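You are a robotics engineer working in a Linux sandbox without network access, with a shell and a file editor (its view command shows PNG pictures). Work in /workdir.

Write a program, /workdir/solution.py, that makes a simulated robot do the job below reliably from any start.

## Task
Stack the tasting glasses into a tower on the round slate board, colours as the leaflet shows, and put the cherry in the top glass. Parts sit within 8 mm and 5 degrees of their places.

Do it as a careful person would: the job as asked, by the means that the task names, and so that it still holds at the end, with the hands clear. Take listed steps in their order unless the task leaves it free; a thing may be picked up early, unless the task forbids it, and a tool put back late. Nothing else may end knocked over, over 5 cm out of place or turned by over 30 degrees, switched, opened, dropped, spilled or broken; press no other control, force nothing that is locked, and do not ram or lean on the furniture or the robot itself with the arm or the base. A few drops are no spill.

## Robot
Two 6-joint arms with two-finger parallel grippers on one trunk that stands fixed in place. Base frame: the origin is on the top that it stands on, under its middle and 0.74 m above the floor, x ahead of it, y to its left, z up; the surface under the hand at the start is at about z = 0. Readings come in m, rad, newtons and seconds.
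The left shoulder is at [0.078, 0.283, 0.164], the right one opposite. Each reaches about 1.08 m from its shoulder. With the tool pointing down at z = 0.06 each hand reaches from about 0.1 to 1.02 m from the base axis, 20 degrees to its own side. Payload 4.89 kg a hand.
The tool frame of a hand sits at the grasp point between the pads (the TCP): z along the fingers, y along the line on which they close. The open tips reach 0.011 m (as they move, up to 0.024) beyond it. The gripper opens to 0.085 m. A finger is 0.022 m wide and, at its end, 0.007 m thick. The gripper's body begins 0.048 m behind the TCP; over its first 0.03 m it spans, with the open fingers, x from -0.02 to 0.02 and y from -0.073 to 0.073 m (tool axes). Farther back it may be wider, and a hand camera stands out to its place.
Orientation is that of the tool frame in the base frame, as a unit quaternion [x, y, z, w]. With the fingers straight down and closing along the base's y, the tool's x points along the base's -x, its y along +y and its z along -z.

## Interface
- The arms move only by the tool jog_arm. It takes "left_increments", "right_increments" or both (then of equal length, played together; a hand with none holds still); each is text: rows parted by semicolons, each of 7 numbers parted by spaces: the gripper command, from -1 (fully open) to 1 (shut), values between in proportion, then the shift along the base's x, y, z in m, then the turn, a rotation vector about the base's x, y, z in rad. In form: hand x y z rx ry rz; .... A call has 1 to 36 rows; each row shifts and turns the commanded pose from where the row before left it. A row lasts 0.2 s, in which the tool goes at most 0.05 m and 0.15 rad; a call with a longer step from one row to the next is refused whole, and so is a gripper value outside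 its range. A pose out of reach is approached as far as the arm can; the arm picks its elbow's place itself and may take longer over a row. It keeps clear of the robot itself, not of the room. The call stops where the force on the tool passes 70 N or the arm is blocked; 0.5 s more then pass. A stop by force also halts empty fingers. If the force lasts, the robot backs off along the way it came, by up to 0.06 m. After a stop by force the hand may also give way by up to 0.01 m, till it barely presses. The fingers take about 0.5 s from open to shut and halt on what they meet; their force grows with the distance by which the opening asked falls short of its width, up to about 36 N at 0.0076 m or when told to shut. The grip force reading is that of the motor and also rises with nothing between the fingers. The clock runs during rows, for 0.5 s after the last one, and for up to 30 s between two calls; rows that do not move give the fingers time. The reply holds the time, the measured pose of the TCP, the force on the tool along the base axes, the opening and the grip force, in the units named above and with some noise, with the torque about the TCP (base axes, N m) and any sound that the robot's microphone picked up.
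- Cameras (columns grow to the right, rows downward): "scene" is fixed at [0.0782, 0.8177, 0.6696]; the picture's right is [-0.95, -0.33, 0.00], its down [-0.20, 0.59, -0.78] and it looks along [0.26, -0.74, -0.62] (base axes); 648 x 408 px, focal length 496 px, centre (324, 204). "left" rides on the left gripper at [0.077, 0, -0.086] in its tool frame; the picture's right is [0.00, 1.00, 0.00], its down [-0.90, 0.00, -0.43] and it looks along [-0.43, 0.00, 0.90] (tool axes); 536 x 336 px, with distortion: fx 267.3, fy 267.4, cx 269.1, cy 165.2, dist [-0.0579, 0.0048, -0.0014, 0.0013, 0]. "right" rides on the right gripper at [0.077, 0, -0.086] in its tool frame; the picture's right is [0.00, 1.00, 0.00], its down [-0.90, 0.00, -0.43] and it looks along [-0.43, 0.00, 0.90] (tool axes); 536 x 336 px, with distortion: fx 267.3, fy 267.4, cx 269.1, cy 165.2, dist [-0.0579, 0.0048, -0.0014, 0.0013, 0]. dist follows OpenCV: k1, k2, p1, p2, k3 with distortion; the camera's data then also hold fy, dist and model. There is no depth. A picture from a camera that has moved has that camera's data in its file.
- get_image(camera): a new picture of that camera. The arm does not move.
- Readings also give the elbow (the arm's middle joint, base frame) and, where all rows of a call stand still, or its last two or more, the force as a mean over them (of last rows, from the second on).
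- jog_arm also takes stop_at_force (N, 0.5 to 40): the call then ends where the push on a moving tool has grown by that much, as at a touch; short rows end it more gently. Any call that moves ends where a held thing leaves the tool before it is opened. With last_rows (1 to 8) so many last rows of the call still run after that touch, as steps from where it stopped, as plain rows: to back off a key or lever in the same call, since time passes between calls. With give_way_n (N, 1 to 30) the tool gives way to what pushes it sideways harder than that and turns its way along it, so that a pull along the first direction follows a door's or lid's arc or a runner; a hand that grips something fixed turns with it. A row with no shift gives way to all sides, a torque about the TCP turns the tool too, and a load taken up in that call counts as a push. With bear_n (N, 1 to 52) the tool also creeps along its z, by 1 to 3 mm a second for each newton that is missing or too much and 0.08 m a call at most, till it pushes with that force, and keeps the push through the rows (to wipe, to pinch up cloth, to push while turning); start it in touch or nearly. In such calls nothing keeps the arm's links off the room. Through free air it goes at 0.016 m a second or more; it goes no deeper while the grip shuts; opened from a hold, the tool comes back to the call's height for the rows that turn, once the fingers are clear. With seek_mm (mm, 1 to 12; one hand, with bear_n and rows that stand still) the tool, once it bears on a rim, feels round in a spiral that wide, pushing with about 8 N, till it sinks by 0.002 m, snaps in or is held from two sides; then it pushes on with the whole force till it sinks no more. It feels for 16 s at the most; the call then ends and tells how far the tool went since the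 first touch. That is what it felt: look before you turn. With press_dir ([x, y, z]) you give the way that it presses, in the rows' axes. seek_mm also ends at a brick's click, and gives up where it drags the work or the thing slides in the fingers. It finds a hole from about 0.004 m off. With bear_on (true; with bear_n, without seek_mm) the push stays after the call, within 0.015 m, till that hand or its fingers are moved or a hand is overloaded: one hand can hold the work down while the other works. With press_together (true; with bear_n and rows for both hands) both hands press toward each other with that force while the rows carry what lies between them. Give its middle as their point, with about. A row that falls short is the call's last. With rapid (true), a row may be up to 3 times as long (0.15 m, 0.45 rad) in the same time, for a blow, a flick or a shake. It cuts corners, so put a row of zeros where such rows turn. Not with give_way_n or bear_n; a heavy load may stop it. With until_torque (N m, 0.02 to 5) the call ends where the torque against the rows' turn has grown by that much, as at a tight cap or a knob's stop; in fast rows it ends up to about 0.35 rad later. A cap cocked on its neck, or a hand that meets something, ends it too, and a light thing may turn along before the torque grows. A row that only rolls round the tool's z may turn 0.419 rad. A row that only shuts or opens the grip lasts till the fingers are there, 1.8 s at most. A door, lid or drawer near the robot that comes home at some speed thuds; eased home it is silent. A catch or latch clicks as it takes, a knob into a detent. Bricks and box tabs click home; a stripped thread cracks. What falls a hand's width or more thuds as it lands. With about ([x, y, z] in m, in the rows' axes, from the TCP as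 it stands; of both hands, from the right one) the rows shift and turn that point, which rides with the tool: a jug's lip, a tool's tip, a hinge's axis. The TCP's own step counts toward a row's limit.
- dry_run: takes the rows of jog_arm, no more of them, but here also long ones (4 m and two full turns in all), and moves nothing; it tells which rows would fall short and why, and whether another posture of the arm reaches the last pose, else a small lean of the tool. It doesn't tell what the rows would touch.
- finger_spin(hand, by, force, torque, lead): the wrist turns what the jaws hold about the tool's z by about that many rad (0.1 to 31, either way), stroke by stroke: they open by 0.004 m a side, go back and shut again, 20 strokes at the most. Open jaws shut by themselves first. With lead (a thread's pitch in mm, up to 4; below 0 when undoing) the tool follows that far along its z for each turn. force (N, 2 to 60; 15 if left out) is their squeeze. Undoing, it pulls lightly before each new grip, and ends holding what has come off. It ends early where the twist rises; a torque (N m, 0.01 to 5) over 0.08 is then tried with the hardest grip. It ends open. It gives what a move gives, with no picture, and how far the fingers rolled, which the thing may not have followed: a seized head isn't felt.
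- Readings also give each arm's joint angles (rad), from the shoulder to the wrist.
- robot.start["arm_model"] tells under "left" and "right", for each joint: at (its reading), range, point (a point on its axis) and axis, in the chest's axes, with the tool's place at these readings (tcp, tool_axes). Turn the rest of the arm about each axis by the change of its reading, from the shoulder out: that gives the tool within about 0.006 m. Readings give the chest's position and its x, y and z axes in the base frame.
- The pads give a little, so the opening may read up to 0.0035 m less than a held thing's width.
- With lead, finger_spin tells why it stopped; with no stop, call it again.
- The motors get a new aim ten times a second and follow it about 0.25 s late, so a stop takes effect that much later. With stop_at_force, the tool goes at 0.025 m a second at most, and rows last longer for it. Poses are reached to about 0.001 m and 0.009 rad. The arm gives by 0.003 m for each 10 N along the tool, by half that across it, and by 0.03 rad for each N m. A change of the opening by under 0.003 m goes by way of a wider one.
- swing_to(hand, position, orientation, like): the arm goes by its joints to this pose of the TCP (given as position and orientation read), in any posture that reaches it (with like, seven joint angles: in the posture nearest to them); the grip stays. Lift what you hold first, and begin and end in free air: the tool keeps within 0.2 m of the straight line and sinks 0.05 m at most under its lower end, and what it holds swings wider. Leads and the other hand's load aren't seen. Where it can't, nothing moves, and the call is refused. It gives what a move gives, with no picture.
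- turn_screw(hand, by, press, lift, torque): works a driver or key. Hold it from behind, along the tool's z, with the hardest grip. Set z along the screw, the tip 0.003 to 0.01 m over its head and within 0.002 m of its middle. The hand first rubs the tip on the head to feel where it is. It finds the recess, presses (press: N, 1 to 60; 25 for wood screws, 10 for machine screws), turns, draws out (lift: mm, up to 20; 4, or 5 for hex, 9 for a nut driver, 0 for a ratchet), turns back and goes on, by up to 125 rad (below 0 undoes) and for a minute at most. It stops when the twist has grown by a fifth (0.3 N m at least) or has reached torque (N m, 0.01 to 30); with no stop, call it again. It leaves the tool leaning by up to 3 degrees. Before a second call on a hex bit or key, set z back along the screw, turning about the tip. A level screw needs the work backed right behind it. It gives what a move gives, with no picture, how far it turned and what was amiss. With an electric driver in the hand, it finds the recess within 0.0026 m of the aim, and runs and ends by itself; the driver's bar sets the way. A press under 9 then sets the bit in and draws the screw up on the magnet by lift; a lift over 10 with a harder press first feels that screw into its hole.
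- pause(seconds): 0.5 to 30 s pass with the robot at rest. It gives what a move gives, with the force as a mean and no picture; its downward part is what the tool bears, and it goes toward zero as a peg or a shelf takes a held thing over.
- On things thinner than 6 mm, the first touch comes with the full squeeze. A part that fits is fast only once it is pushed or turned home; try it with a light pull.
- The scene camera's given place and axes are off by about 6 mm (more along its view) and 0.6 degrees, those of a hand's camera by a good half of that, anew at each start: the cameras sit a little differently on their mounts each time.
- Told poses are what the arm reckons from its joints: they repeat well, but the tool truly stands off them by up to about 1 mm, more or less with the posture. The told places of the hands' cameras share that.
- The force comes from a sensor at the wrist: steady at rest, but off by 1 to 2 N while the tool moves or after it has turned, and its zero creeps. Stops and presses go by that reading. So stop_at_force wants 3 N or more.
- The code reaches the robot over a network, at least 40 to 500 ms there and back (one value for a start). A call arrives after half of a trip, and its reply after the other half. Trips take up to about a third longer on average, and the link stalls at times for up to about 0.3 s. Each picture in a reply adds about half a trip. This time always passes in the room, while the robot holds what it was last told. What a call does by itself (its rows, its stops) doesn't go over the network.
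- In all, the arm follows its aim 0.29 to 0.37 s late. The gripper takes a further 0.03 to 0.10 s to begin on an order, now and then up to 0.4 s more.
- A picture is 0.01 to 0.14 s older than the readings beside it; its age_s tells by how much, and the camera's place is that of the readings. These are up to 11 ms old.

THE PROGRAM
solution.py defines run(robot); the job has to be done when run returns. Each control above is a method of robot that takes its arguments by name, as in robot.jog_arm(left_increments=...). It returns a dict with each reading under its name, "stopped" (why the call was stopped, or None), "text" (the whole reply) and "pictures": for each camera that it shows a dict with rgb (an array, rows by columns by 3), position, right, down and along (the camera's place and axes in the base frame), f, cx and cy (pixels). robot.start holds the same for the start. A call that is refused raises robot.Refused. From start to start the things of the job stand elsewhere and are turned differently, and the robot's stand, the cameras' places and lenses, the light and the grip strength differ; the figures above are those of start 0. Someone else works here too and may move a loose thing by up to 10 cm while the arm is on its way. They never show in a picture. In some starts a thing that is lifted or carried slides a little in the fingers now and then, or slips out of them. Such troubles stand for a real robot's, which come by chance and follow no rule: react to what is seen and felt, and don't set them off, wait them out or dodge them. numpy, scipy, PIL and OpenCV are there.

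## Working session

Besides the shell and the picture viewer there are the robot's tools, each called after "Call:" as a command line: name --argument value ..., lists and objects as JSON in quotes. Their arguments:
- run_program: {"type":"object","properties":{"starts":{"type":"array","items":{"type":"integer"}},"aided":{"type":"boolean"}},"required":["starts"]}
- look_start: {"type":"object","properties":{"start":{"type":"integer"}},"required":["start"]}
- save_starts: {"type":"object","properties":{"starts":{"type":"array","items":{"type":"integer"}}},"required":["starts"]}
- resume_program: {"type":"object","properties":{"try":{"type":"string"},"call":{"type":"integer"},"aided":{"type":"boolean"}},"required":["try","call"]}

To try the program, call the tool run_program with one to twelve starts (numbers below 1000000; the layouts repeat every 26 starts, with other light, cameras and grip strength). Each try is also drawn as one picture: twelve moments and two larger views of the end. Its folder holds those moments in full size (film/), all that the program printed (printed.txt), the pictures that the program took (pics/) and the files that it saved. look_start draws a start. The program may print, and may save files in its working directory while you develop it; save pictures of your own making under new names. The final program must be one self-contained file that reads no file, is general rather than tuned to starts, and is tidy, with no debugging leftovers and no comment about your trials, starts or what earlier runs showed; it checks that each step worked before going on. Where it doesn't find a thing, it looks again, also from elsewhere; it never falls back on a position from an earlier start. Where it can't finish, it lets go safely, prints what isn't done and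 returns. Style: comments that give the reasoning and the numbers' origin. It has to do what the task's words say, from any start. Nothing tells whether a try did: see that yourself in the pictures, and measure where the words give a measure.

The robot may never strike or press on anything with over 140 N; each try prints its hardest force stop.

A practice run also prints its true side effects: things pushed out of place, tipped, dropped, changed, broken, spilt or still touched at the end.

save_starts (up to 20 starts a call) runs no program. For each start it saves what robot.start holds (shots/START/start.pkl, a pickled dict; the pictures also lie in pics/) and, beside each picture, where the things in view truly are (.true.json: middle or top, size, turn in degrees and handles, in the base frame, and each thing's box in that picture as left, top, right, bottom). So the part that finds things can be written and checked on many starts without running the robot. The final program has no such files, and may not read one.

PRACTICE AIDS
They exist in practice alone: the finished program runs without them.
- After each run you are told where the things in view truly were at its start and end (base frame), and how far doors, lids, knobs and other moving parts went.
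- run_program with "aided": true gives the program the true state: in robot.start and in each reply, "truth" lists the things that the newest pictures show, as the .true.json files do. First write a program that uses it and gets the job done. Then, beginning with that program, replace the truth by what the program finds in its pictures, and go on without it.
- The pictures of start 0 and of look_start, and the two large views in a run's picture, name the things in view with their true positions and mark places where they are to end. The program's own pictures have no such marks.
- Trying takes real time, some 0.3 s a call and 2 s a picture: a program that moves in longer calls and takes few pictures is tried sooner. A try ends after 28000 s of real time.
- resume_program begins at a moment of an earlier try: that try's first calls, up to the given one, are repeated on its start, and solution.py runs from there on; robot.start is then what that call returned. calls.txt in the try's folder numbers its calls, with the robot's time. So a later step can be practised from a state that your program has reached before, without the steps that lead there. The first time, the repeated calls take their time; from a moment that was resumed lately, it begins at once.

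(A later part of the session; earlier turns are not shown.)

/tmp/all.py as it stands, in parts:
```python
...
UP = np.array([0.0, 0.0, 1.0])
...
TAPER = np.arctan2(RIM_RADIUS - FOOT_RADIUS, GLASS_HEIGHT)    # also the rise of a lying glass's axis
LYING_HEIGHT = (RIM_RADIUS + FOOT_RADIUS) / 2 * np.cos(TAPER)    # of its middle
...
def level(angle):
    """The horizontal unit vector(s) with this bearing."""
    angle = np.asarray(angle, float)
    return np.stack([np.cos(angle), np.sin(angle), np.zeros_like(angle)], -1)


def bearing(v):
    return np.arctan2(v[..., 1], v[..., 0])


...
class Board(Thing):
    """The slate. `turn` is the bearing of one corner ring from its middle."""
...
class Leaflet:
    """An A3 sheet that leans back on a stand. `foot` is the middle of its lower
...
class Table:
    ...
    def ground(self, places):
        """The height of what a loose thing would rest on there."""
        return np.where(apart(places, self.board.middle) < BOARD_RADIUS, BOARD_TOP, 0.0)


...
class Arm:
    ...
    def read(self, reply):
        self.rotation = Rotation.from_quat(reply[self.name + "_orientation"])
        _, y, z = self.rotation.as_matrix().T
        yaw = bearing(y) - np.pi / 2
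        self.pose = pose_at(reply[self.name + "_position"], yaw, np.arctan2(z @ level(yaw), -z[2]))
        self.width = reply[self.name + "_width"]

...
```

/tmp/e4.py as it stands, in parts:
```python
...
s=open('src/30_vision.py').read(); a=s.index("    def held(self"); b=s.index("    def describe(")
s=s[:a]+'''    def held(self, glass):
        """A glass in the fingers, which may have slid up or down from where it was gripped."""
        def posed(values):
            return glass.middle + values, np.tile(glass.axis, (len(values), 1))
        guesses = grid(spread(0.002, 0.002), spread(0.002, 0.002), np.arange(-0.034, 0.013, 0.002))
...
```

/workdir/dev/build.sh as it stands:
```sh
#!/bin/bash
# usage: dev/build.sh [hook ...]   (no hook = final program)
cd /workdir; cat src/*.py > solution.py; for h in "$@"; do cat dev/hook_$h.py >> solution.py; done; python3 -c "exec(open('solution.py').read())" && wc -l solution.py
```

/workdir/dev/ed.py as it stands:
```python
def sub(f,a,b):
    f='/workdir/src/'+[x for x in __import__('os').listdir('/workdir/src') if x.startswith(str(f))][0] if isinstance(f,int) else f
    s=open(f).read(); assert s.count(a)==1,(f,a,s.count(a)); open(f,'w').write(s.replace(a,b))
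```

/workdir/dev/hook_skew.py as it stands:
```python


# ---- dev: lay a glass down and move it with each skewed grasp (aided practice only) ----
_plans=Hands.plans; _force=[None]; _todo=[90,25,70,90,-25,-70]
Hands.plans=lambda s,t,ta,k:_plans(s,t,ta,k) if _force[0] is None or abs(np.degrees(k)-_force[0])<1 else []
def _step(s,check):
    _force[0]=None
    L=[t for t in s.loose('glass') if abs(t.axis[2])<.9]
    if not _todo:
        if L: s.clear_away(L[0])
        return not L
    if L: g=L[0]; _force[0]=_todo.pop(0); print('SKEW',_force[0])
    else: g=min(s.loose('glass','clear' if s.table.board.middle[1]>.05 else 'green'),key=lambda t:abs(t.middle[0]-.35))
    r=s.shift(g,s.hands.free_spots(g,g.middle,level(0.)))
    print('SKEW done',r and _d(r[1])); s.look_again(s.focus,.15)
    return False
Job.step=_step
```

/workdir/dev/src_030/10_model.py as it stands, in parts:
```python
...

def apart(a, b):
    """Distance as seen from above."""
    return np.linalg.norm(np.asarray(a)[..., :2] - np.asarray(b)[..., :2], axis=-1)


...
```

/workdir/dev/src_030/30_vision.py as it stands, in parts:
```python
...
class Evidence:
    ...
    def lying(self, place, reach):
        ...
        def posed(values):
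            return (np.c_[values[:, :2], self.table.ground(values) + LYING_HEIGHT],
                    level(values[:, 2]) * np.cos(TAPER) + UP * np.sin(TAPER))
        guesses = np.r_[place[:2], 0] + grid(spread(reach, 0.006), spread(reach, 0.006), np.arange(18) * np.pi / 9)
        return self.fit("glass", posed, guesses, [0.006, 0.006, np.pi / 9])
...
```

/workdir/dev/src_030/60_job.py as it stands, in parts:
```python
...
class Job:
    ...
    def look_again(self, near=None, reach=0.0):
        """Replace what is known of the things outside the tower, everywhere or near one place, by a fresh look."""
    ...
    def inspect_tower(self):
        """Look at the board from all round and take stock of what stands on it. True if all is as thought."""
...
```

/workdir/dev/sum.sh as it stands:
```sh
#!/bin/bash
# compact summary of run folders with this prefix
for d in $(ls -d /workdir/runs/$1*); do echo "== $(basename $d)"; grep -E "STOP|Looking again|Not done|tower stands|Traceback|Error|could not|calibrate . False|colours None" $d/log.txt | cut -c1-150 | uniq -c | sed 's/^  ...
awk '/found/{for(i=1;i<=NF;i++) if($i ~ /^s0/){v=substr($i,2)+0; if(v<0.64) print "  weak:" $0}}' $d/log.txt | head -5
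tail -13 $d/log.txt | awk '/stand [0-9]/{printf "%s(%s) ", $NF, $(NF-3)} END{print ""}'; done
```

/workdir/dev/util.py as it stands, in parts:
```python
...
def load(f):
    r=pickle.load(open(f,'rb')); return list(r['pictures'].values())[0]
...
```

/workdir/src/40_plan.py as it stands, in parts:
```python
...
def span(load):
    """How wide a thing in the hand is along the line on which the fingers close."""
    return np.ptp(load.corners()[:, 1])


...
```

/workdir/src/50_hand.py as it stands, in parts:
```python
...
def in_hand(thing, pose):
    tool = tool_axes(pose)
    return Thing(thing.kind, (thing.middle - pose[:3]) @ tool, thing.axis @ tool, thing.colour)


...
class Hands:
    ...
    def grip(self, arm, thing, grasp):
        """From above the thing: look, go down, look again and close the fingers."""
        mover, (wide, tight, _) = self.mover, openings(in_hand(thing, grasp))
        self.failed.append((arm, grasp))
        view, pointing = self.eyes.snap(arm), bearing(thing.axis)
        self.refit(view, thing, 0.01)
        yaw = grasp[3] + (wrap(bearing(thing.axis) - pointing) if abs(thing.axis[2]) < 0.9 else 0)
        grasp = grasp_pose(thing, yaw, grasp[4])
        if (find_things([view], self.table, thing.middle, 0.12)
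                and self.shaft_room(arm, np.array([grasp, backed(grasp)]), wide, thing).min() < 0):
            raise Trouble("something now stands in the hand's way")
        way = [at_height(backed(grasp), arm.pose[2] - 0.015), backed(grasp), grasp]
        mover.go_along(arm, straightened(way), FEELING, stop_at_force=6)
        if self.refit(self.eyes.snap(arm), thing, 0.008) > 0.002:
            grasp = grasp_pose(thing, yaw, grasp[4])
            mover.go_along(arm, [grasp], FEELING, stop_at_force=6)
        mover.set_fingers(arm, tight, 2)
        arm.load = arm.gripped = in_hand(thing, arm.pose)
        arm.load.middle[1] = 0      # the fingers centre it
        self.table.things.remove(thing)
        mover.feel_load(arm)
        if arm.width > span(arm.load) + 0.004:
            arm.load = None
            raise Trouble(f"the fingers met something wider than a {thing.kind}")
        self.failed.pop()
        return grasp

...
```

Call:
run_program --starts '[0,3,7,10]' --aided true

```text
start 0: the program ran to its end; ended at 552 s after 317 calls; force stops 0; side effects: none; picture: runs/031_start0/film.png
truly, at the start (base frame, m): round slate board middle [0.318, 0.092, 0.005], turned -93.0 degrees; blue tasting glass middle [0.422, 0.454, 0.03], turned 90.0 degrees; blue tasting glass middle [0.156, -0.095, 0.03], turned -86.0 degrees; blue tasting glass middle [0.254, 0.319, 0.03], turned -73.0 degrees; clear tasting glass middle [0.13, 0.009, 0.03], turned 33.0 degrees; clear tasting glass middle [0.345, 0.271, 0.03], turned -95.0 degrees; clear tasting glass middle [0.15, -0.264, 0.03], turned -5.0 degrees; green tasting glass middle [0.269, -0.161, 0.03], turned 24.0 degrees; green tasting glass middle [0.27, 0.396, 0.03], turned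 -1.0 degrees; green tasting glass middle [0.409, -0.109, 0.03], turned 16.0 degrees; red tasting glass middle [0.202, 0.407, 0.03], turned 0.0 degrees; cocktail cherry middle [0.254, -0.367, 0.01], turned -101.0 degrees; leaflet middle [0.59, 0.09, 0.133], turned -89.0 degrees; cherry dish middle [0.35, -0.28, 0.006], turned -90.0 degrees
truly, at the end (base frame, m): round slate board middle [0.318, 0.092, 0.005], turned -93.0 degrees; blue tasting glass middle [0.422, 0.454, 0.03], turned 90.0 degrees; blue tasting glass middle [0.254, 0.319, 0.03], turned -73.0 degrees; clear tasting glass middle [0.4, 0.32, 0.03], turned 1.0 degrees; green tasting glass middle [0.269, -0.161, 0.03], turned 24.0 degrees; green tasting glass middle [0.27, 0.396, 0.03], turned -1.0 degrees; green tasting glass middle [0.409, -0.109, 0.03], turned 16.0 degrees; red tasting glass middle [0.202, 0.407, 0.03], turned 0.0 degrees; cocktail cherry middle [0.254, -0.367, 0.01], turned -101.0 degrees

start 3: the program ran to its end; ended at 492 s after 301 calls; force stops 0; side effects: none; picture: runs/031_start3/film.png
truly, at the start (base frame, m): round slate board middle [0.337, -0.005, 0.005], turned -89.0 degrees; blue tasting glass middle [0.262, 0.334, 0.03], turned 0.0 degrees; blue tasting glass middle [0.365, -0.249, 0.03], turned 111.0 degrees; blue tasting glass middle [0.451, 0.364, 0.03], turned 155.0 degrees; clear tasting glass middle [0.505, -0.304, 0.03], turned 135.0 degrees; clear tasting glass middle [0.319, 0.222, 0.03], turned 43.0 degrees; clear tasting glass middle [0.258, -0.355, 0.03], turned 112.0 degrees; green tasting glass middle [0.079, -0.115, 0.03], turned -24.0 degrees; green tasting glass middle [0.346, 0.437, 0.03], turned 67.0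 degrees; green tasting glass middle [0.132, -0.291, 0.03], turned -168.0 degrees; red tasting glass middle [0.14, -0.019, 0.03], turned 155.0 degrees; leaflet middle [0.606, 0.008, 0.133], turned -89.0 degrees; cherry dish middle [0.35, -0.38, 0.006], turned -90.0 degrees
truly, at the end (base frame, m): round slate board middle [0.337, -0.005, 0.005], turned -89.0 degrees; blue tasting glass middle [0.262, 0.334, 0.03], turned 0.0 degrees; blue tasting glass middle [0.451, 0.364, 0.03], turned 155.0 degrees; clear tasting glass middle [0.505, -0.304, 0.03], turned 135.0 degrees; clear tasting glass middle [0.319, 0.222, 0.03], turned 43.0 degrees; clear tasting glass middle [0.258, -0.355, 0.03], turned 112.0 degrees; green tasting glass middle [0.079, -0.115, 0.03], turned -24.0 degrees; green tasting glass middle [0.48, 0.479, 0.03], turned -33.0 degrees; green tasting glass middle [0.132, -0.291, 0.03], turned -168.0 degrees; red tasting glass middle [0.14, -0.019, 0.03], turned 155.0 degrees; cherry dish middle [0.35, -0.38, 0.006], turned -90.0 degrees

start 7: the program ran to its end; ended at 626 s after 330 calls; force stops 0; side effects: none; picture: runs/031_start7/film.png
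truly, at the start (base frame, m): round slate board middle [0.247, -0.038, 0.005], turned -87.0 degrees; blue tasting glass middle [0.283, 0.317, 0.03], turned -8.0 degrees; blue tasting glass middle [0.281, -0.483, 0.03], turned -158.0 degrees; blue tasting glass middle [0.288, 0.427, 0.03], turned 46.0 degrees; clear tasting glass middle [0.408, -0.209, 0.03], turned -7.0 degrees; clear tasting glass middle [0.429, 0.361, 0.03], turned 78.0 degrees; clear tasting glass middle [0.184, -0.215, 0.03], turned 114.0 degrees; green tasting glass middle [0.309, -0.272, 0.03], turned -105.0 degrees; green tasting glass middle [0.2, 0.166, 0.03], turned -163.0 degrees; green tasting glass middle [0.207, -0.333, 0.03], turned -75.0 degrees; red tasting glass middle [0.289, 0.167, 0.03], turned -4.0 degrees; cocktail cherry middle [0.487, -0.277, 0.01], turned -29.0 degrees; leaflet middle [0.602, -0.009, 0.133], turned -94.0 degrees; cherry dish middle [0.35, -0.38, 0.006], turned -90.0 degrees
truly, at the end (base frame, m): round slate board middle [0.247, -0.038, 0.005], turned -87.0 degrees; blue tasting glass middle [0.283, 0.317, 0.03], turned -8.0 degrees; blue tasting glass middle [0.281, -0.483, 0.03], turned -158.0 degrees; blue tasting glass middle [0.288, 0.427, 0.03], turned 46.0 degrees; clear tasting glass middle [0.408, -0.209, 0.03], turned -7.0 degrees; clear tasting glass middle [0.429, 0.361, 0.03], turned 78.0 degrees; clear tasting glass middle [0.184, -0.215, 0.03], turned 114.0 degrees; green tasting glass middle [0.3, -0.24, 0.03], turned -86.0 degrees; green tasting glass middle [0.2, 0.166, 0.03], turned -163.0 degrees; green tasting glass middle [0.207, -0.333, 0.03], turned -75.0 degrees; red tasting glass middle [0.289, 0.167, 0.03], turned -4.0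 degrees; cocktail cherry middle [0.487, -0.277, 0.01], turned -29.0 degrees; cherry dish middle [0.35, -0.38, 0.006], turned -90.0 degrees

start 10: the program ran to its end; ended at 576 s after 319 calls; force stops 0; side effects: none; picture: runs/031_start10/film.png
truly, at the start (base frame, m): round slate board middle [0.29, 0.085, 0.005], turned -91.0 degrees; blue tasting glass middle [0.439, 0.359, 0.03], turned 115.0 degrees; blue tasting glass middle [0.443, -0.295, 0.03], turned 63.0 degrees; clear tasting glass middle [0.22, -0.401, 0.03], turned -92.0 degrees; clear tasting glass middle [0.45, 0.278, 0.03], turned -96.0 degrees; clear tasting glass middle [0.178, -0.1, 0.03], turned 89.0 degrees; green tasting glass middle [0.378, -0.448, 0.03], turned 134.0 degrees; green tasting glass middle [0.226, 0.391, 0.03], turned 60.0 degrees; green tasting glass middle [0.345, -0.084, 0.03], turned 111.0 degrees; red tasting glass middle [0.35, 0.272, 0.03], turned 133.0 degrees; leaflet middle [0.565, -0.014, 0.133], turned -97.0 degrees; cherry dish middle [0.35, -0.33, 0.006], turned -90.0 degrees
truly, at the end (base frame, m): round slate board middle [0.29, 0.085, 0.005], turned -91.0 degrees; blue tasting glass middle [0.439, 0.359, 0.03], turned 115.0 degrees; blue tasting glass middle [0.443, -0.295, 0.03], turned 63.0 degrees; blue tasting glass middle [0.352, 0.432, 0.03], turned 124.0 degrees; clear tasting glass middle [0.32, -0.201, 0.03], turned -4.0 degrees; clear tasting glass middle [0.522, 0.289, 0.03], turned -95.0 degrees; green tasting glass middle [0.378, -0.448, 0.03], turned 134.0 degrees; green tasting glass middle [0.226, 0.391, 0.03], turned 60.0 degrees; green tasting glass middle [0.345, -0.084, 0.03], turned 111.0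 degrees; red tasting glass middle [0.35, 0.272, 0.03], turned 133.0 degrees
```

```bash
cd /workdir && sed -n '/^reach/,$p' runs/031_start0/log.txt | grep -v "^survey" | cut -c1-170 | head -60; for s in 3 7 10; do echo == $s; sed -n '/^reach/,$p' runs/031_start$s/log.txt | grep -E "SKEW|Looking|STOP|fingers 0.04|Not done" | cut -c1-80 | sed 's/\[.*//' | tr '\n' '|'; done
```

```text
reach 81 135.4 glass/clear [0.3454 0.2711 0.03  ] ax[0. 0. 1.] s0.73 n5.2 ('left', array([0.52, 0.25]), array([ 0.375,  0.289,  0.022,  0.524, -1.238]))
  refit 82 1.1
  refit 84 0.4
  fingers 0.04 0.0508 [0.3481 0.2717 0.0475 0.5243 0.2442]
  load 91 glass/clear [0.0074 0.     0.0162] ax[-0.24  0.   -0.97] s0.00 n0.0 0.35 0.0504
touchtext stopped in row 36 (left hand): the force on the tool changed by as much as was asked; the commanded pose now lies on the row's line, as far along as the tool go
  fingers 0.064 0.0644 [ 0.3748  0.2889  0.0227  0.5288 -1.2343]
SKEW done glass/clear [0.36   0.28   0.0234] ax[0.86 0.5  0.09] s0.00 n0.0
  found 102 glass/blue [0.2539 0.3187 0.03  ] ax[0. 0. 1.] s0.90 n2.0
  found 102 glass/green [0.2702 0.3953 0.03  ] ax[0. 0. 1.] s0.88 n1.7
  found 102 glass/clear [0.3603 0.2805 0.0234] ax[0.86 0.5  0.08] s0.76 n2.0
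SKEW 90
reach 106 182.0 glass/clear [0.3603 0.2805 0.0234] ax[0.86 0.5  0.08] s0.76 n2.0 ('left', array([2.09, 0.  ]), array([0.36 , 0.28 , 0.035, 2.094, 0.   ]))
  refit 107 0.7
  refit 109 0.7
  fingers 0.04 0.0592 [ 0.3604  0.2796  0.0364 -4.1905  0.0045]
  load 115 glass/clear [ 0.0003 -0.      0.0135] ax[-0.   -1.   -0.08] s0.00 n0.0 0.66 0.0592
  fingers 0.07569539382136664 0.076 [ 0.3598  0.2806  0.0365 -4.1888  0.0035]
SKEW done glass/clear [0.36   0.28   0.0234] ax[0.86 0.5  0.08] s0.00 n0.0
  found 130 glass/blue [0.2541 0.319  0.03  ] ax[0. 0. 1.] s0.91 n2.5
  found 130 glass/clear [0.3617 0.2817 0.0234] ax[0.86 0.5  0.08] s0.75 n3.0
  found 130 glass/green [0.2699 0.3957 0.03  ] ax[0. 0. 1.] s0.88 n2.3
SKEW 25
reach 134 235.2 glass/clear [0.3617 0.2817 0.0234] ax[0.86 0.5  0.08] s0.75 n3.0 ('left', array([0.96, 0.  ]), array([0.36 , 0.28 , 0.035, 1.047, 0.   ]))
  refit 135 0.8
  refit 137 0.7
  fingers 0.04 0.0468 [ 0.3608  0.2814  0.0369  0.9532 -0.0027]
  load 144 glass/clear [0.0002 0.     0.0135] ax[-0.91 -0.42 -0.09] s0.00 n0.0 0.15 0.0468
  fingers 0.07963229968279045 0.0799 [0.3599 0.2801 0.0368 1.049  0.    ]
SKEW done glass/clear [0.36   0.28   0.0234] ax[0.81 0.58 0.09] s0.00 n0.0
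  found 158 glass/clear [0.363  0.2856 0.0234] ax[0.5  0.86 0.08] s0.71 n3.0
  found 158 glass/blue [0.2541 0.3187 0.03  ] ax[0. 0. 1.] s0.92 n2.7
  found 158 glass/green [0.2705 0.3953 0.03  ] ax[0. 0. 1.] s0.91 n2.8
SKEW 70
reach 162 284.0 glass/clear [0.363  0.2856 0.0234] ax[0.5  0.86 0.08] s0.71 n3.0 ('left', array([2.27, 0.  ]), array([0.36 , 0.3  , 0.035, 2.094, 0.   ]))
  refit 163 0.8
  refit 165 0.7
  fingers 0.04 0.0592 [ 0.3634  0.2848  0.0367 -4.0573 -0.0018]
  load 172 glass/clear [0.0003 0.     0.0133] ax[-0.38 -0.92 -0.08] s0.00 n0.0 0.15 0.0592
  fingers 0.085 0.0851 [ 0.3607  0.3005  0.0364 -4.1871 -0.0027]
SKEW done glass/clear [0.36   0.3    0.0234] ax[0.61 0.79 0.08] s0.00 n0.0
  found 186 glass/blue [0.2539 0.3186 0.03  ] ax[0. 0. 1.] s0.92 n3.0
  found 186 glass/green [0.27   0.3956 0.03  ] ax[0. 0. 1.] s0.90 n2.6
  found 186 glass/clear [0.367  0.2939 0.0234] ax[0.84 0.54 0.08] s0.75 n3.0
SKEW 90
reach 190 329.8 glass/clear [0.367  0.2939 0.0234] ax[0.84 0.54 0.08] s0.75 n3.0 ('left', array([2.14, 0.  ]), array([0.36 , 0.3  , 0.035, 2.094, 0.   ]))
  refit 191 0.0
  refit 193 0.7
  fingers 0.04 0.0592 [ 0.367   0.2943  0.0366 -4.1476 -0.0037]
  load 199 glass/clear [ 0.0009 -0.      0.0134] ax[-0.   -1.   -0.08] s0.00 n0.0 0.66 0.0592
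  fingers 0.07569610938282378 0.076 [ 0.3599  0.3007  0.0364 -4.1916 -0.0037]
SKEW done glass/clear [0.36   0.3    0.0234] ax[0.86 0.5  0.08] s0.00 n0.0
  found 211 glass/blue [0.2535 0.319  0.03  ] ax[0. 0. 1.] s0.91 n2.0
  found 211 glass/green [0.2709 0.3944 0.03  ] ax[0. 0. 1.] s0.88 n1.7
  found 211 glass/clear [0.362  0.3013 0.0234] ax[0.86 0.5  0.08] s0.75 n2.0
SKEW -25
reach 215 378.9 glass/clear [0.362  0.3013 0.0234] ax[0.86 0.5  0.08] s0.75 n2.0 ('left', array([0.09, 0.  ]), array([0.36 , 0.3  , 0.035, 0.   , 0.   ]))
  refit 216 0.7
  refit 218 0.0
  fingers 0.04 0.0481 [0.3615 0.3009 0.0366 0.086  0.0058]
== 3
  fingers 0.04 0.0516 |SKEW done glass/green |SKEW 90|  fingers 0.04 0.0592 |SKEW done glass/green |SKEW 25|  fingers 0.04 0.0472 |SKEW done glass/green |SKEW 70|  fingers 0.04 0.0596 |Looking again: something stands where the glass is to go|SKEW 90|  fingers 0.04 0.0596 |SKEW done glass/green |SKEW -25|  fingers 0.04 0.0472 |SKEW done glass/green |SKEW -70|  fingers 0.04 0.0592 |SKEW done glass/green |  fingers 0.04 0.0508 |== 7
  fingers 0.04 0.0512 |SKEW done glass/green |SKEW 90|  fingers 0.04 0.0592 |SKEW done glass/green |SKEW 25|  fingers 0.04 0.0472 |Looking again: something stands where the glass is to go|SKEW 70|  fingers 0.04 0.0592 |Looking again: something stands where the glass is to go|SKEW 90|  fingers 0.04 0.0592 |SKEW done glass/green |SKEW -25|  fingers 0.04 0.048 |SKEW done glass/green |SKEW -70|  fingers 0.04 0.0592 |SKEW done glass/green |  fingers 0.04 0.0508 |== 10
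Looking again: the clear glass is not where it was|  fingers 0.04 0.0515 |SKEW done glass/clear |SKEW 90|  fingers 0.04 0.0592 |SKEW done glass/clear |SKEW 25|  fingers 0.04 0.0467 |SKEW done glass/clear |SKEW 70|  fingers 0.04 0.0595 |SKEW done glass/clear |SKEW 90|  fingers 0.04 0.0592 |SKEW done glass/clear |SKEW -25|  fingers 0.04 0.0467 |SKEW done glass/clear |SKEW -70|  fingers 0.04 0.0592 |SKEW done glass/clear |  fingers 0.04 0.0504 |
```

```bash
cd /workdir && python3 - <<'E'
exec(open('dev/ed.py').read())
sub(10,'''def apart(a, b):''','''def lying_axis(angle):
    """The axis of a glass that lies with its mouth toward this bearing."""
    return level(angle) * np.cos(TAPER) + UP * np.sin(TAPER)


def apart(a, b):''')
sub(30,'''            return (np.c_[values[:, :2], self.table.ground(values) + LYING_HEIGHT],
                    level(values[:, 2]) * np.cos(TAPER) + UP * np.sin(TAPER))
''','''            return np.c_[values[:, :2], self.table.ground(values) + LYING_HEIGHT], lying_axis(values[:, 2])
''')
sub(50,'''        arm.load = arm.gripped = in_hand(thing, arm.pose)
''','''        widest = span(in_hand(thing, arm.pose)) + 0.004
        if abs(thing.axis[2]) < 0.9:    # the fingers turn it square to their pads
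            thing.axis = lying_axis(yaw + np.round((bearing(thing.axis) - yaw) / (np.pi / 2)) * np.pi / 2)
        arm.load = arm.gripped = in_hand(thing, arm.pose)
''')
sub(50,'if arm.width > span(arm.load) + 0.004:','if arm.width > widest:')
sub('dev/hook_skew.py','lambda s,t,ta,k:_plans(s,t,ta,k) if _force[0] is None or abs(np.degrees(k)-_force[0])<1 else []',
 'lambda s,t,ta,k:_plans(s,t,ta,k) if _force[0] is None else [p for p in _plans(s,t,ta,k) if p[2][4]*(1 if s.table.board.middle[0]>.3 else -1)>.7] if abs(np.degrees(k)-_force[0])<1 else []')
E
dev/build.sh log skew
```

```text
2051 solution.py
```

Call:
run_program --starts '[26,29,33,36]' --aided true

```text
start 26: the program ran to its end; ended at 365 s after 208 calls; force stops 0; side effects: none; picture: runs/032_start26/film.png
truly, at the start (base frame, m): round slate board middle [0.318, 0.092, 0.005], turned -93.0 degrees; blue tasting glass middle [0.422, 0.454, 0.03], turned 90.0 degrees; blue tasting glass middle [0.156, -0.095, 0.03], turned -86.0 degrees; blue tasting glass middle [0.254, 0.319, 0.03], turned -73.0 degrees; clear tasting glass middle [0.13, 0.009, 0.03], turned 33.0 degrees; clear tasting glass middle [0.345, 0.271, 0.03], turned -95.0 degrees; green tasting glass middle [0.27, 0.396, 0.03], turned -1.0 degrees; green tasting glass middle [0.409, -0.109, 0.03], turned 16.0 degrees; red tasting glass middle [0.202, 0.407, 0.03], turned 0.0 degrees; leaflet middle [0.59, 0.09, 0.133], turned -89.0 degrees
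truly, at the end (base frame, m): round slate board middle [0.318, 0.092, 0.005], turned -93.0 degrees; blue tasting glass middle [0.422, 0.454, 0.03], turned 90.0 degrees; blue tasting glass middle [0.156, -0.095, 0.03], turned -86.0 degrees; blue tasting glass middle [0.254, 0.319, 0.03], turned -73.0 degrees; clear tasting glass middle [0.13, 0.009, 0.03], turned 33.0 degrees; clear tasting glass middle [0.401, 0.3, 0.03], turned -79.0 degrees; green tasting glass middle [0.27, 0.396, 0.03], turned -1.0 degrees; green tasting glass middle [0.409, -0.109, 0.03], turned 16.0 degrees; red tasting glass middle [0.202, 0.407, 0.03], turned 0.0 degrees

start 29: the program ran to its end; ended at 498 s after 247 calls; force stops 0; side effects: none; picture: runs/032_start29/film.png
truly, at the start (base frame, m): round slate board middle [0.337, -0.005, 0.005], turned -89.0 degrees; blue tasting glass middle [0.262, 0.334, 0.03], turned 0.0 degrees; blue tasting glass middle [0.365, -0.248, 0.03], turned 111.0 degrees; blue tasting glass middle [0.451, 0.364, 0.03], turned 155.0 degrees; clear tasting glass middle [0.505, -0.304, 0.03], turned 135.0 degrees; clear tasting glass middle [0.319, 0.222, 0.03], turned 43.0 degrees; clear tasting glass middle [0.258, -0.355, 0.03], turned 112.0 degrees; green tasting glass middle [0.079, -0.115, 0.03], turned -24.0 degrees; green tasting glass middle [0.346, 0.437, 0.03], turned 67.0 degrees; red tasting glass middle [0.14, -0.019, 0.03], turned 155.0 degrees; cocktail cherry middle [0.33, -0.458, 0.01], turned 162.0 degrees; leaflet middle [0.606, 0.008, 0.133], turned -89.0 degrees; cherry dish middle [0.35, -0.38, 0.006], turned -90.0 degrees
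truly, at the end (base frame, m): round slate board middle [0.337, -0.005, 0.005], turned -89.0 degrees; blue tasting glass middle [0.262, 0.334, 0.03], turned 0.0 degrees; blue tasting glass middle [0.365, -0.248, 0.03], turned 111.0 degrees; blue tasting glass middle [0.451, 0.364, 0.03], turned 155.0 degrees; clear tasting glass middle [0.505, -0.304, 0.03], turned 135.0 degrees; clear tasting glass middle [0.319, 0.222, 0.03], turned 43.0 degrees; clear tasting glass middle [0.258, -0.355, 0.03], turned 112.0 degrees; green tasting glass middle [0.079, -0.115, 0.03], turned -24.0 degrees; green tasting glass middle [0.359, 0.441, 0.03], turned 56.0 degrees; green tasting glass middle [0.132, -0.291, 0.03], turned -168.0 degrees; red tasting glass middle [0.14, -0.019, 0.03], turned 155.0 degrees; cocktail cherry middle [0.33, -0.458, 0.01], turned 162.0 degrees; cherry dish middle [0.35, -0.38, 0.006], turned -90.0 degrees

start 33: the program ran to its end; ended at 537 s after 307 calls; force stops 0; side effects: none; picture: runs/032_start33/film.png
truly, at the start (base frame, m): round slate board middle [0.247, -0.038, 0.005], turned -87.0 degrees; blue tasting glass middle [0.283, 0.317, 0.03], turned -8.0 degrees; clear tasting glass middle [0.408, -0.209, 0.03], turned -7.0 degrees; clear tasting glass middle [0.429, 0.361, 0.03], turned 78.0 degrees; clear tasting glass middle [0.184, -0.215, 0.03], turned 114.0 degrees; green tasting glass middle [0.309, -0.272, 0.03], turned -105.0 degrees; green tasting glass middle [0.2, 0.166, 0.03], turned -163.0 degrees; green tasting glass middle [0.207, -0.333, 0.03], turned -75.0 degrees; red tasting glass middle [0.289, 0.167, 0.03], turned -4.0 degrees; cocktail cherry middle [0.487, -0.277, 0.01],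 turned -29.0 degrees; leaflet middle [0.602, -0.009, 0.133], turned -94.0 degrees; cherry dish middle [0.35, -0.38, 0.006], turned -90.0 degrees
truly, at the end (base frame, m): round slate board middle [0.247, -0.038, 0.005], turned -87.0 degrees; blue tasting glass middle [0.283, 0.317, 0.03], turned -8.0 degrees; blue tasting glass middle [0.281, -0.483, 0.03], turned -158.0 degrees; blue tasting glass middle [0.288, 0.427, 0.03], turned 46.0 degrees; clear tasting glass middle [0.408, -0.209, 0.03], turned -7.0 degrees; clear tasting glass middle [0.429, 0.361, 0.03], turned 78.0 degrees; clear tasting glass middle [0.184, -0.215, 0.03], turned 114.0 degrees; green tasting glass middle [0.481, -0.381, 0.03], turned -109.0 degrees; green tasting glass middle [0.2, 0.166, 0.03], turned -163.0 degrees; green tasting glass middle [0.207, -0.333, 0.03], turned -75.0 degrees; red tasting glass middle [0.289, 0.167, 0.03], turned -4.0 degrees; cocktail cherry middle [0.487, -0.277, 0.01], turned -29.0 degrees; cherry dish middle [0.35, -0.38, 0.006], turned -90.0 degrees

start 36: the program ran to its end; ended at 330 s after 208 calls; force stops 0; side effects: none; picture: runs/032_start36/film.png
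truly, at the start (base frame, m): round slate board middle [0.29, 0.085, 0.005], turned -91.0 degrees; blue tasting glass middle [0.439, 0.359, 0.03], turned 115.0 degrees; blue tasting glass middle [0.443, -0.295, 0.03], turned 63.0 degrees; blue tasting glass middle [0.352, 0.432, 0.03], turned 124.0 degrees; clear tasting glass middle [0.22, -0.401, 0.03], turned -92.0 degrees; clear tasting glass middle [0.45, 0.278, 0.03], turned -96.0 degrees; clear tasting glass middle [0.178, -0.1, 0.03], turned 89.0 degrees; green tasting glass middle [0.378, -0.448, 0.03], turned 134.0 degrees; green tasting glass middle [0.226, 0.391, 0.03], turned 60.0 degrees; green tasting glass middle [0.345, -0.084, 0.03], turned 111.0 degrees; red tasting glass middle [0.35, 0.272, 0.03], turned 133.0 degrees; cocktail cherry middle [0.218, -0.249, 0.01], turned -76.0 degrees; leaflet middle [0.565, -0.014, 0.133], turned -97.0 degrees
truly, at the end (base frame, m): round slate board middle [0.29, 0.085, 0.005], turned -91.0 degrees; blue tasting glass middle [0.439, 0.359, 0.03], turned 115.0 degrees; blue tasting glass middle [0.443, -0.295, 0.03], turned 63.0 degrees; blue tasting glass middle [0.352, 0.432, 0.03], turned 124.0 degrees; clear tasting glass middle [0.22, -0.401, 0.03], turned -92.0 degrees; clear tasting glass middle [0.439, 0.26, 0.03], turned -124.0 degrees; clear tasting glass middle [0.178, -0.1, 0.03], turned 89.0 degrees; green tasting glass middle [0.378, -0.448, 0.03], turned 134.0 degrees; green tasting glass middle [0.226, 0.391, 0.03], turned 60.0 degrees; green tasting glass middle [0.345, -0.084, 0.03], turned 111.0 degrees; red tasting glass middle [0.35, 0.272, 0.03], turned 133.0 degrees; cocktail cherry middle [0.218, -0.249, 0.01], turned -76.0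 degrees
```

```bash
cd /workdir && for s in 26 29 33 36; do echo; echo == $s; sed -n '/^reach/,$p' runs/032_start$s/log.txt | grep -E "SKEW|Looking|STOP|fingers 0.04|Not done" | cut -c1-100 | sed 's/\[.*//' | tr '\n' '|'; done
```

```text
== 26
  fingers 0.04 0.0504 |SKEW done glass/clear |SKEW 90|SKEW done None|SKEW 25|SKEW done None|SKEW 70|SKEW done None|SKEW 90|SKEW done None|SKEW -25|SKEW done None|SKEW -70|  fingers 0.04 0.0507 |SKEW done glass/clear |  fingers 0.04 0.0507 |
== 29
  fingers 0.04 0.0516 |SKEW done glass/green |SKEW 90|  fingers 0.04 0.0607 |SKEW done glass/green |SKEW 25|  fingers 0.04 0.0504 |SKEW done glass/green |SKEW 70|SKEW done None|SKEW 90|SKEW done None|SKEW -25|  fingers 0.04 0.0499 |SKEW done glass/green |SKEW -70|SKEW done None|  fingers 0.04 0.0509 |
== 33
  fingers 0.04 0.0513 |SKEW done glass/green |SKEW 90|  fingers 0.04 0.0603 |SKEW done glass/green |SKEW 25|  fingers 0.04 0.0492 |SKEW done glass/green |SKEW 70|  fingers 0.04 0.0561 |SKEW done glass/green |SKEW 90|  fingers 0.04 0.06 |SKEW done glass/green |SKEW -25|  fingers 0.04 0.0501 |SKEW done glass/green |SKEW -70|  fingers 0.04 0.0597 |SKEW done glass/green |  fingers 0.04 0.0495 |
== 36
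  fingers 0.04 0.0512 |SKEW done glass/clear |SKEW 90|SKEW done None|SKEW 25|SKEW done None|SKEW 70|SKEW done None|SKEW 90|SKEW done None|SKEW -25|SKEW done None|SKEW -70|SKEW done None|  fingers 0.04 0.0484 |  fingers 0.04 0.0504 |
```

```bash
cd /workdir; dev/build.sh log
```

```text
2034 solution.py
```

Call:
run_program --starts '[312,322,319]'

```text
start 312: the program ran to its end; ended at 607 s after 316 calls; force stops 0; side effects: none; picture: runs/033_start312/film.png
truly, at the start (base frame, m): round slate board middle [0.318, 0.092, 0.005], turned -93.0 degrees; blue tasting glass middle [0.422, 0.454, 0.03], turned 90.0 degrees; blue tasting glass middle [0.156, -0.095, 0.03], turned -86.0 degrees; blue tasting glass middle [0.254, 0.319, 0.03], turned -73.0 degrees; clear tasting glass middle [0.13, 0.009, 0.03], turned 33.0 degrees; clear tasting glass middle [0.345, 0.271, 0.03], turned -95.0 degrees; clear tasting glass middle [0.15, -0.264, 0.03], turned -5.0 degrees; green tasting glass middle [0.269, -0.161, 0.03], turned 24.0 degrees; green tasting glass middle [0.27, 0.396, 0.03], turned -1.0 degrees; green tasting glass middle [0.409, -0.109, 0.03], turned 16.0 degrees; red tasting glass middle [0.202, 0.407, 0.03], turned 0.0 degrees; leaflet middle [0.59, 0.09, 0.133], turned -89.0 degrees; cherry dish middle [0.35, -0.28, 0.006], turned -90.0 degrees
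truly, at the end (base frame, m): round slate board middle [0.318, 0.092, 0.005], turned -93.0 degrees; blue tasting glass middle [0.339, 0.122, 0.039], turned 90.0 degrees; blue tasting glass middle [0.333, 0.06, 0.039], turned -71.0 degrees; blue tasting glass middle [0.282, 0.093, 0.039], turned -73.0 degrees; clear tasting glass middle [0.278, 0.032, 0.039], turned 48.0 degrees; clear tasting glass middle [0.287, 0.155, 0.039], turned -94.0 degrees; clear tasting glass middle [0.391, 0.087, 0.039], turned -9.0 degrees; green tasting glass middle [0.299, 0.062, 0.099], turned 24.0 degrees; green tasting glass middle [0.302, 0.123, 0.099], turned 0.0 degrees; green tasting glass middle [0.353, 0.09, 0.099], turned 16.0 degrees; red tasting glass middle [0.319, 0.091, 0.159], turned -3.0 degrees

start 322: the program ran to its end; ended at 668 s after 336 calls; force stops 0; side effects: none; picture: runs/033_start322/film.png
truly, at the start (base frame, m): round slate board middle [0.29, 0.085, 0.005], turned -91.0 degrees; blue tasting glass middle [0.439, 0.359, 0.03], turned 115.0 degrees; blue tasting glass middle [0.443, -0.295, 0.03], turned 63.0 degrees; blue tasting glass middle [0.352, 0.432, 0.03], turned 124.0 degrees; clear tasting glass middle [0.22, -0.401, 0.03], turned -92.0 degrees; clear tasting glass middle [0.45, 0.278, 0.03], turned -96.0 degrees; clear tasting glass middle [0.178, -0.1, 0.03], turned 89.0 degrees; green tasting glass middle [0.378, -0.448, 0.03], turned 134.0 degrees; green tasting glass middle [0.345, -0.084, 0.03], turned 111.0 degrees; red tasting glass middle [0.35, 0.272, 0.03], turned 133.0 degrees; cocktail cherry middle [0.218, -0.249, 0.01], turned -76.0 degrees; leaflet middle [0.565, -0.014, 0.133], turned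 -97.0 degrees; cherry dish middle [0.35, -0.33, 0.006], turned -90.0 degrees
truly, at the end (base frame, m): round slate board middle [0.29, 0.085, 0.005], turned -91.0 degrees; blue tasting glass middle [0.309, 0.053, 0.039], turned 64.0 degrees; blue tasting glass middle [0.254, 0.085, 0.039], turned 124.0 degrees; clear tasting glass middle [0.363, 0.083, 0.039], turned -92.0 degrees; clear tasting glass middle [0.256, 0.148, 0.039], turned -94.0 degrees; clear tasting glass middle [0.254, 0.022, 0.039], turned 90.0 degrees; green tasting glass middle [0.273, 0.053, 0.099], turned 134.0 degrees; green tasting glass middle [0.273, 0.117, 0.099], turned 30.0 degrees; green tasting glass middle [0.328, 0.083, 0.099], turned 112.0 degrees; red tasting glass middle [0.289, 0.083, 0.159], turned 133.0 degrees; cocktail cherry middle [0.293, 0.085, 0.148], turned -77.0 degrees

start 319: the program ran to its end; ended at 584 s after 344 calls; force stops 0; side effects: none; picture: runs/033_start319/film.png
truly, at the start (base frame, m): round slate board middle [0.247, -0.038, 0.005], turned -87.0 degrees; blue tasting glass middle [0.283, 0.317, 0.03], turned -8.0 degrees; blue tasting glass middle [0.281, -0.483, 0.03], turned -158.0 degrees; blue tasting glass middle [0.288, 0.427, 0.03], turned 46.0 degrees; clear tasting glass middle [0.408, -0.209, 0.03], turned -7.0 degrees; clear tasting glass middle [0.429, 0.361, 0.03], turned 78.0 degrees; clear tasting glass middle [0.184, -0.215, 0.03], turned 114.0 degrees; green tasting glass middle [0.309, -0.272, 0.03], turned -105.0 degrees; green tasting glass middle [0.2, 0.166, 0.03], turned -163.0 degrees; green tasting glass middle [0.207, -0.333, 0.03], turned -75.0 degrees; red tasting glass middle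 [0.289, 0.167, 0.03], turned -4.0 degrees; cocktail cherry middle [0.487, -0.277, 0.01], turned -29.0 degrees; leaflet middle [0.602, -0.009, 0.133], turned -94.0 degrees; cherry dish middle [0.35, -0.38, 0.006], turned -90.0 degrees
truly, at the end (base frame, m): round slate board middle [0.247, -0.038, 0.005], turned -87.0 degrees; blue tasting glass middle [0.264, -0.006, 0.039], turned 7.0 degrees; blue tasting glass middle [0.268, -0.067, 0.039], turned -142.0 degrees; blue tasting glass middle [0.212, -0.04, 0.039], turned 46.0 degrees; clear tasting glass middle [0.32, -0.034, 0.039], turned -8.0 degrees; clear tasting glass middle [0.208, 0.024, 0.039], turned 78.0 degrees; green tasting glass middle [0.284, -0.035, 0.099], turned -105.0 degrees; green tasting glass middle [0.228, -0.008, 0.099], turned -163.0 degrees; red tasting glass middle [0.247, -0.036, 0.159], turned -3.0 degrees; cocktail cherry middle [0.247, -0.039, 0.148], turned -28.0 degrees; cherry dish middle [0.35, -0.38, 0.006], turned -90.0 degrees
```

```bash
cd /workdir && for s in 312 322 319; do echo == $s; grep -B6 -A26 -m1 "Looking" runs/033_start$s/log.txt | grep -v "^survey\|  stand \|  found" | cut -c1-190; done; dev/sum.sh 033
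```

```text
== 312
== 322
== 319
  fingers 0.04 0.0507 [ 0.2786  0.3178  0.0479  0.002  -0.2527]
  load 109 glass/blue [-0.0087 -0.      0.0173] ax[ 0.25 -0.   -0.97] s0.00 n0.0 0.7 0.0507
  fit 109 board/None [ 0.2483 -0.0377  0.0045] ax[0. 0. 1.] s0.79 n0.7 0.6
  fingers 0.064 0.0639 [ 0.2602 -0.0066  0.0568  0.2644 -0.2484]
reach 121 208.5 glass/blue [ 0.2804 -0.4833  0.03  ] ax[0. 0. 1.] s0.86 n5.0 ('right', array([-0.26, -0.25]), array([ 0.266, -0.065,  0.056, -1.047, -0.25 ]))
Looking again: the blue glass is not where it was
reach 135 220.8 glass/blue [ 0.3134 -0.5302  0.03  ] ax[0. 0. 1.] s0.93 n3.0 ('right', array([1.83, 0.  ]), array([ 0.267, -0.068,  0.056,  2.094,  0.   ]))
  refit 136 1.1
  refit 138 1.0
  fingers 0.04 0.0507 [ 0.3138 -0.5313  0.0472 -4.447  -0.0056]
  load 144 glass/blue [-0.0013  0.      0.0177] ax[ 0.01 -0.   -1.  ] s0.00 n0.0 0.59 0.0507
  fingers 0.064 0.0639 [ 0.2687 -0.0687  0.0561 -4.1871 -0.0007]
reach 154 256.8 glass/clear [ 0.1836 -0.2153  0.03  ] ax[0. 0. 1.] s0.79 n5.7 ('right', array([ 1.05, -0.25]), array([ 0.214, -0.105,  0.056,  1.047, -0.25 ]))
  refit 155 0.3
  refit 157 0.3
  fingers 0.04 0.0504 [ 0.1823 -0.2183  0.0481  1.0479 -0.2518]
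  load 163 glass/clear [-0.0077 -0.      0.0175] ax[ 0.25  0.   -0.97] s0.00 n0.0 0.62 0.0504
  fit 163 board/None [ 0.2481 -0.0385  0.0045] ax[0. 0. 1.] s0.76 n0.5 0.6
  fingers 0.064 0.0645 [ 0.2136 -0.1055  0.0571  1.0499 -0.2475]
reach 173 289.3 glass/clear [ 0.4099 -0.209   0.03  ] ax[0. 0. 1.] s0.76 n4.4 ('right', array([0., 0.]), array([ 0.319, -0.034,  0.056,  0.   ,  0.   ]))
  refit 174 1.6
  refit 176 0.3
  fingers 0.04 0.0507 [ 0.4087 -0.209   0.0484  0.006  -0.004 ]
  load 182 glass/clear [ 0.0003 -0.      0.0174] ax[ 0. -0. -1.] s0.00 n0.0 0.67 0.0507
  fit 182 board/None [ 0.2461 -0.0375  0.0045] ax[0. 0. 1.] s0.69 n0.5 1.8
  fingers 0.064 0.0636 [ 0.3198 -0.0338  0.0573 -0.002   0.006 ]
== 033_start312
1 The tower stands, with the cherry in the top glass.
  weak:  found 76 glass/clear [0.532  0.2785 0.0234] ax[ 0.04 -1.    0.08] s0.61 n0.9
0.9(s0.89) 0.7(s0.84) 1.0(s0.82) 0.9(s0.81) 1.8(s0.80) 2.5(s0.81) 1.1(s0.86) 0.6(s0.80) 1.1(s0.77) 1.5(s0.80) 
== 033_start319
1 Looking again: the blue glass is not where it was
1 The tower stands, with the cherry in the top glass.
1.5(s0.89) 0.8(s0.82) 0.4(s0.83) 1.1(s0.82) 1.5(s0.82) 1.8(s0.81) 2.0(s0.79) 1.8(s0.85) 2.0(s0.82) 1.7(s0.80) 
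== 033_start322
1 The tower stands, with the cherry in the top glass.
  weak:  found 74 glass/clear [ 0.2217 -0.4021  0.03  ] ax[0. 0. 1.] s0.58 n5.2
3.0(s0.88) 2.8(s0.83) 1.0(s0.84) 1.8(s0.83) 0.9(s0.85) 3.7(s0.80) 2.0(s0.81) 1.5(s0.79) 0.9(s0.81) 2.6(s0.79) 
```

```bash
cd /workdir && python3 - <<'E'
import pickle,numpy as np
m,b,l=pickle.load(open('runs/033_start312/cal.pk','rb')); ST=pickle.load(open('shots/0/start.pkl','rb'))
def py(o): return {k:py(v) for k,v in o.items()} if isinstance(o,dict) else np.asarray(o).tolist()
open('dev/hook_res.py','w').write(f'''

# ---- dev: carry on from a resumed state ----
def _gb(s):
    T=s.table; T.board=Board(*{py(b)}); T.leaflet=Leaflet(*{py(l)})
    for a in s.mover.arms: a.mount=np.array({py(m)}[a.name])
    s.colours=['blue']*3+['clear']*3+['green']*3+['red']; s.inspect_tower(); s.look_again()
Job.get_bearings=_gb; Job.read_leaflet=lambda s:None
_run2=run
def run(robot):
    robot.start.setdefault('arm_model',{py(ST['arm_model'])})
    robot.start['pictures']=robot.get_image(camera='scene')['pictures']
    _run2(robot)
''')
E
dev/build.sh log res; tail -3 runs/030_start312/calls.txt
```

```text
2047 solution.py
543 1077.2 s jog_arm
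544 1077.6 s dry_run
545 1083.6 s jog_arm
```

Call:
resume_program --try "030_start312" --call 211

```text
start 312: the program ran to its end; ended at 831 s after 226 calls; force stops 0; side effects: none; picture: runs/034_start312/film.png
truly, at the start (base frame, m): round slate board middle [0.318, 0.092, 0.005], turned -93.0 degrees; blue tasting glass middle [0.422, 0.454, 0.03], turned 90.0 degrees; blue tasting glass middle [0.156, -0.095, 0.03], turned -86.0 degrees; blue tasting glass middle [0.254, 0.319, 0.03], turned -73.0 degrees; clear tasting glass middle [0.13, 0.009, 0.03], turned 33.0 degrees; clear tasting glass middle [0.345, 0.271, 0.03], turned -95.0 degrees; clear tasting glass middle [0.15, -0.264, 0.03], turned -5.0 degrees; green tasting glass middle [0.269, -0.161, 0.03], turned 24.0 degrees; green tasting glass middle [0.27, 0.396, 0.03], turned -1.0 degrees; green tasting glass middle [0.409, -0.109, 0.03], turned 16.0 degrees; red tasting glass middle [0.202, 0.407, 0.03], turned 0.0 degrees; leaflet middle [0.59, 0.09, 0.133], turned -89.0 degrees; cherry dish middle [0.35, -0.28, 0.006], turned -90.0 degrees
truly, at the end (base frame, m): round slate board middle [0.318, 0.092, 0.005], turned -93.0 degrees; blue tasting glass middle [0.339, 0.121, 0.039], turned 90.0 degrees; blue tasting glass middle [0.334, 0.06, 0.039], turned -71.0 degrees; blue tasting glass middle [0.282, 0.094, 0.039], turned -73.0 degrees; clear tasting glass middle [0.078, 0.045, 0.023], turned 54.0 degrees; clear tasting glass middle [0.287, 0.156, 0.039], turned -95.0 degrees; clear tasting glass middle [0.39, 0.088, 0.039], turned -5.0 degrees; green tasting glass middle [0.269, -0.161, 0.03], turned 24.0 degrees; green tasting glass middle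 [0.27, 0.396, 0.03], turned -1.0 degrees; green tasting glass middle [0.409, -0.109, 0.03], turned 16.0 degrees; red tasting glass middle [0.202, 0.407, 0.03], turned 0.0 degrees; cocktail cherry middle [0.254, -0.367, 0.01], turned -101.0 degrees
```

```bash
cd /workdir && grep -v "  stand " runs/034_start312/log.txt | cut -c1-200 | head -40; tail -5 runs/034_start312/log.txt
```

```text
  fit 14 board/None [0.318  0.0914 0.0045] ax[0. 0. 1.] s0.90 n4.0 0.3
survey 14 (1, None, 0.0) call 59 t 487.8
survey 14 (2, None, 0.0) call 106 t 581.0
survey 14 (3, None, 0.0) call 150 t 669.6
  fit 162 board/None [0.318  0.0914 0.0045] ax[0. 0. 1.] s0.90 n4.0 0.3
survey 14 (5, None, 0.0) call 209 t 783.0
  fit 221 board/None [0.3178 0.0914 0.0045] ax[0. 0. 1.] s0.94 n4.0 0.4
Not done: no clear glass was found. 5 of 10 glasses are in place, and the cherry is not seen in the top glass.
cpu 85.248584715
  stand 221 3 glass/clear [0.2863 0.1552 0.039 ] ax[0. 0. 1.] s0.83 n2.0 off 0.6
  stand 221 4 glass/clear [0.289  0.0376 0.039 ] ax[0. 0. 1.] s0.23 n2.0 off 12.0
  stand 221 5 glass/clear [0.3893 0.088  0.039 ] ax[0. 0. 1.] s0.86 n2.1 off 0.8
Not done: no clear glass was found. 5 of 10 glasses are in place, and the cherry is not seen in the top glass.
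cpu 85.248584715
```

```bash
cd /workdir && sed -n '/^def find_sides/,$p' src/30_vision.py; grep bearings runs/033_start312/log.txt
```

```text
def find_sides(views, table):
    """The table's right and left edge: where the bare top ends."""
    windows = [view.free * (1 - view.silhouette([table.leaflet], 3)) for view in views]
    places, stain, count = plan_view(views, [view.stains(table) for view in views], windows, 0.0, 0.005)
    share = ((count > 0.5) & (stain < 0.4)).sum(0) / np.maximum((count > 0.5).sum(0), 1)
    strips, _ = ndimage.label(ndimage.binary_closing(share > 0.35, iterations=2))
    ys = places[0, strips == np.bincount(strips)[1:].argmax() + 1, 1] if strips.any() else TABLE_Y
    return ys[0], ys[-1]


def identify(views, place, table):
    """What lies or stands at a place, or None."""
    evidence, merits = Evidence(views, place, table), {}
    for fit in (lambda: evidence.standing("glass", place, 0.024),
                lambda: evidence.standing("cherry", place, 0.02),
                lambda: evidence.standing("dish", place, 0.032),
                lambda: evidence.standing("glass", place, 0.024, upright=False),
                lambda: evidence.lying(place, 0.018)):
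        thing = evidence.describe(fit())
        wrong_colour = thing.colour != {"cherry": "red", "dish": "clear"}.get(thing.kind, thing.colour)
        # A real thing has both an outline and a body. The less is in sight, the more can match by chance.
        merit, chance = thing.score + 0.3 * thing.contrast, 0.64 + 0.13 / max(thing.seen, 0.1)
        if not wrong_colour and thing.fill > 0.6 and thing.contrast > 0.3 and merit > chance:
            merits[thing] = merit
            if merit > 0.92 and thing.seen > 0.9:
                break       # beyond doubt
    return max(merits, key=merits.get, default=None)


def find_things(views, table, near=None, reach=0.0):
    """Add to the table whatever the pictures show that isn't known yet, anywhere or near one place."""
    found, tried = [], []
    for _ in range(30):
        windows = [view.free * (1 - view.silhouette([table.leaflet, *table.things], 3)) for view in views]
        places, stain, count = plan_view(views, [view.stains(table) for view in views], windows, 0.02, 0.004)
        solid = np.float32((count > 0.5) & (stain > 0.7))     # a stain that is there from every side
        response = blur(solid, 2.0) * table.holds(places, 0.02) * (1 + 0.05 * np.minimum(count, 3))
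        response[table.leaflet.distance(places) < 0] = 0
        if near is not None:
            response[apart(places, near) > reach] = 0
        for place in tried:
            response[apart(places, place) < 0.03] = 0
        if response.max() < 0.25:
            break
        patches, _ = ndimage.label(response > 0.9 * response.max())
        peak = places.reshape(-1, 3)[response.argmax()]
        tried.append(places[(patches == patches.flat[response.argmax()]) & (apart(places, peak) < 0.04)].mean(0))
        thing = identify(views, tried[-1], table)
        if thing is not None and all(known.distance(thing.middle) > 0.008 or known.kind == "dish" != thing.kind
                                     for known in table.things):
            table.things.append(thing)
            found.append(thing)
    return found


bearings [0.318  0.0916 0.0045] 116.5 [0.4965 0.0885 0.    ] [-0.54  0.76] [array([-0.4, -2.9, -2. , -7. ,  4.3, -1.1]), array([-2.7, -2.1, -1.2,  7.6, -0.9, -4.4])]
```

```bash
cd /workdir && sed -i 's/T=s.table; T.board/T=s.table; T.sides=(-.54,.76); T.board/' dev/hook_res.py && dev/build.sh log res
```

```text
2047 solution.py
```

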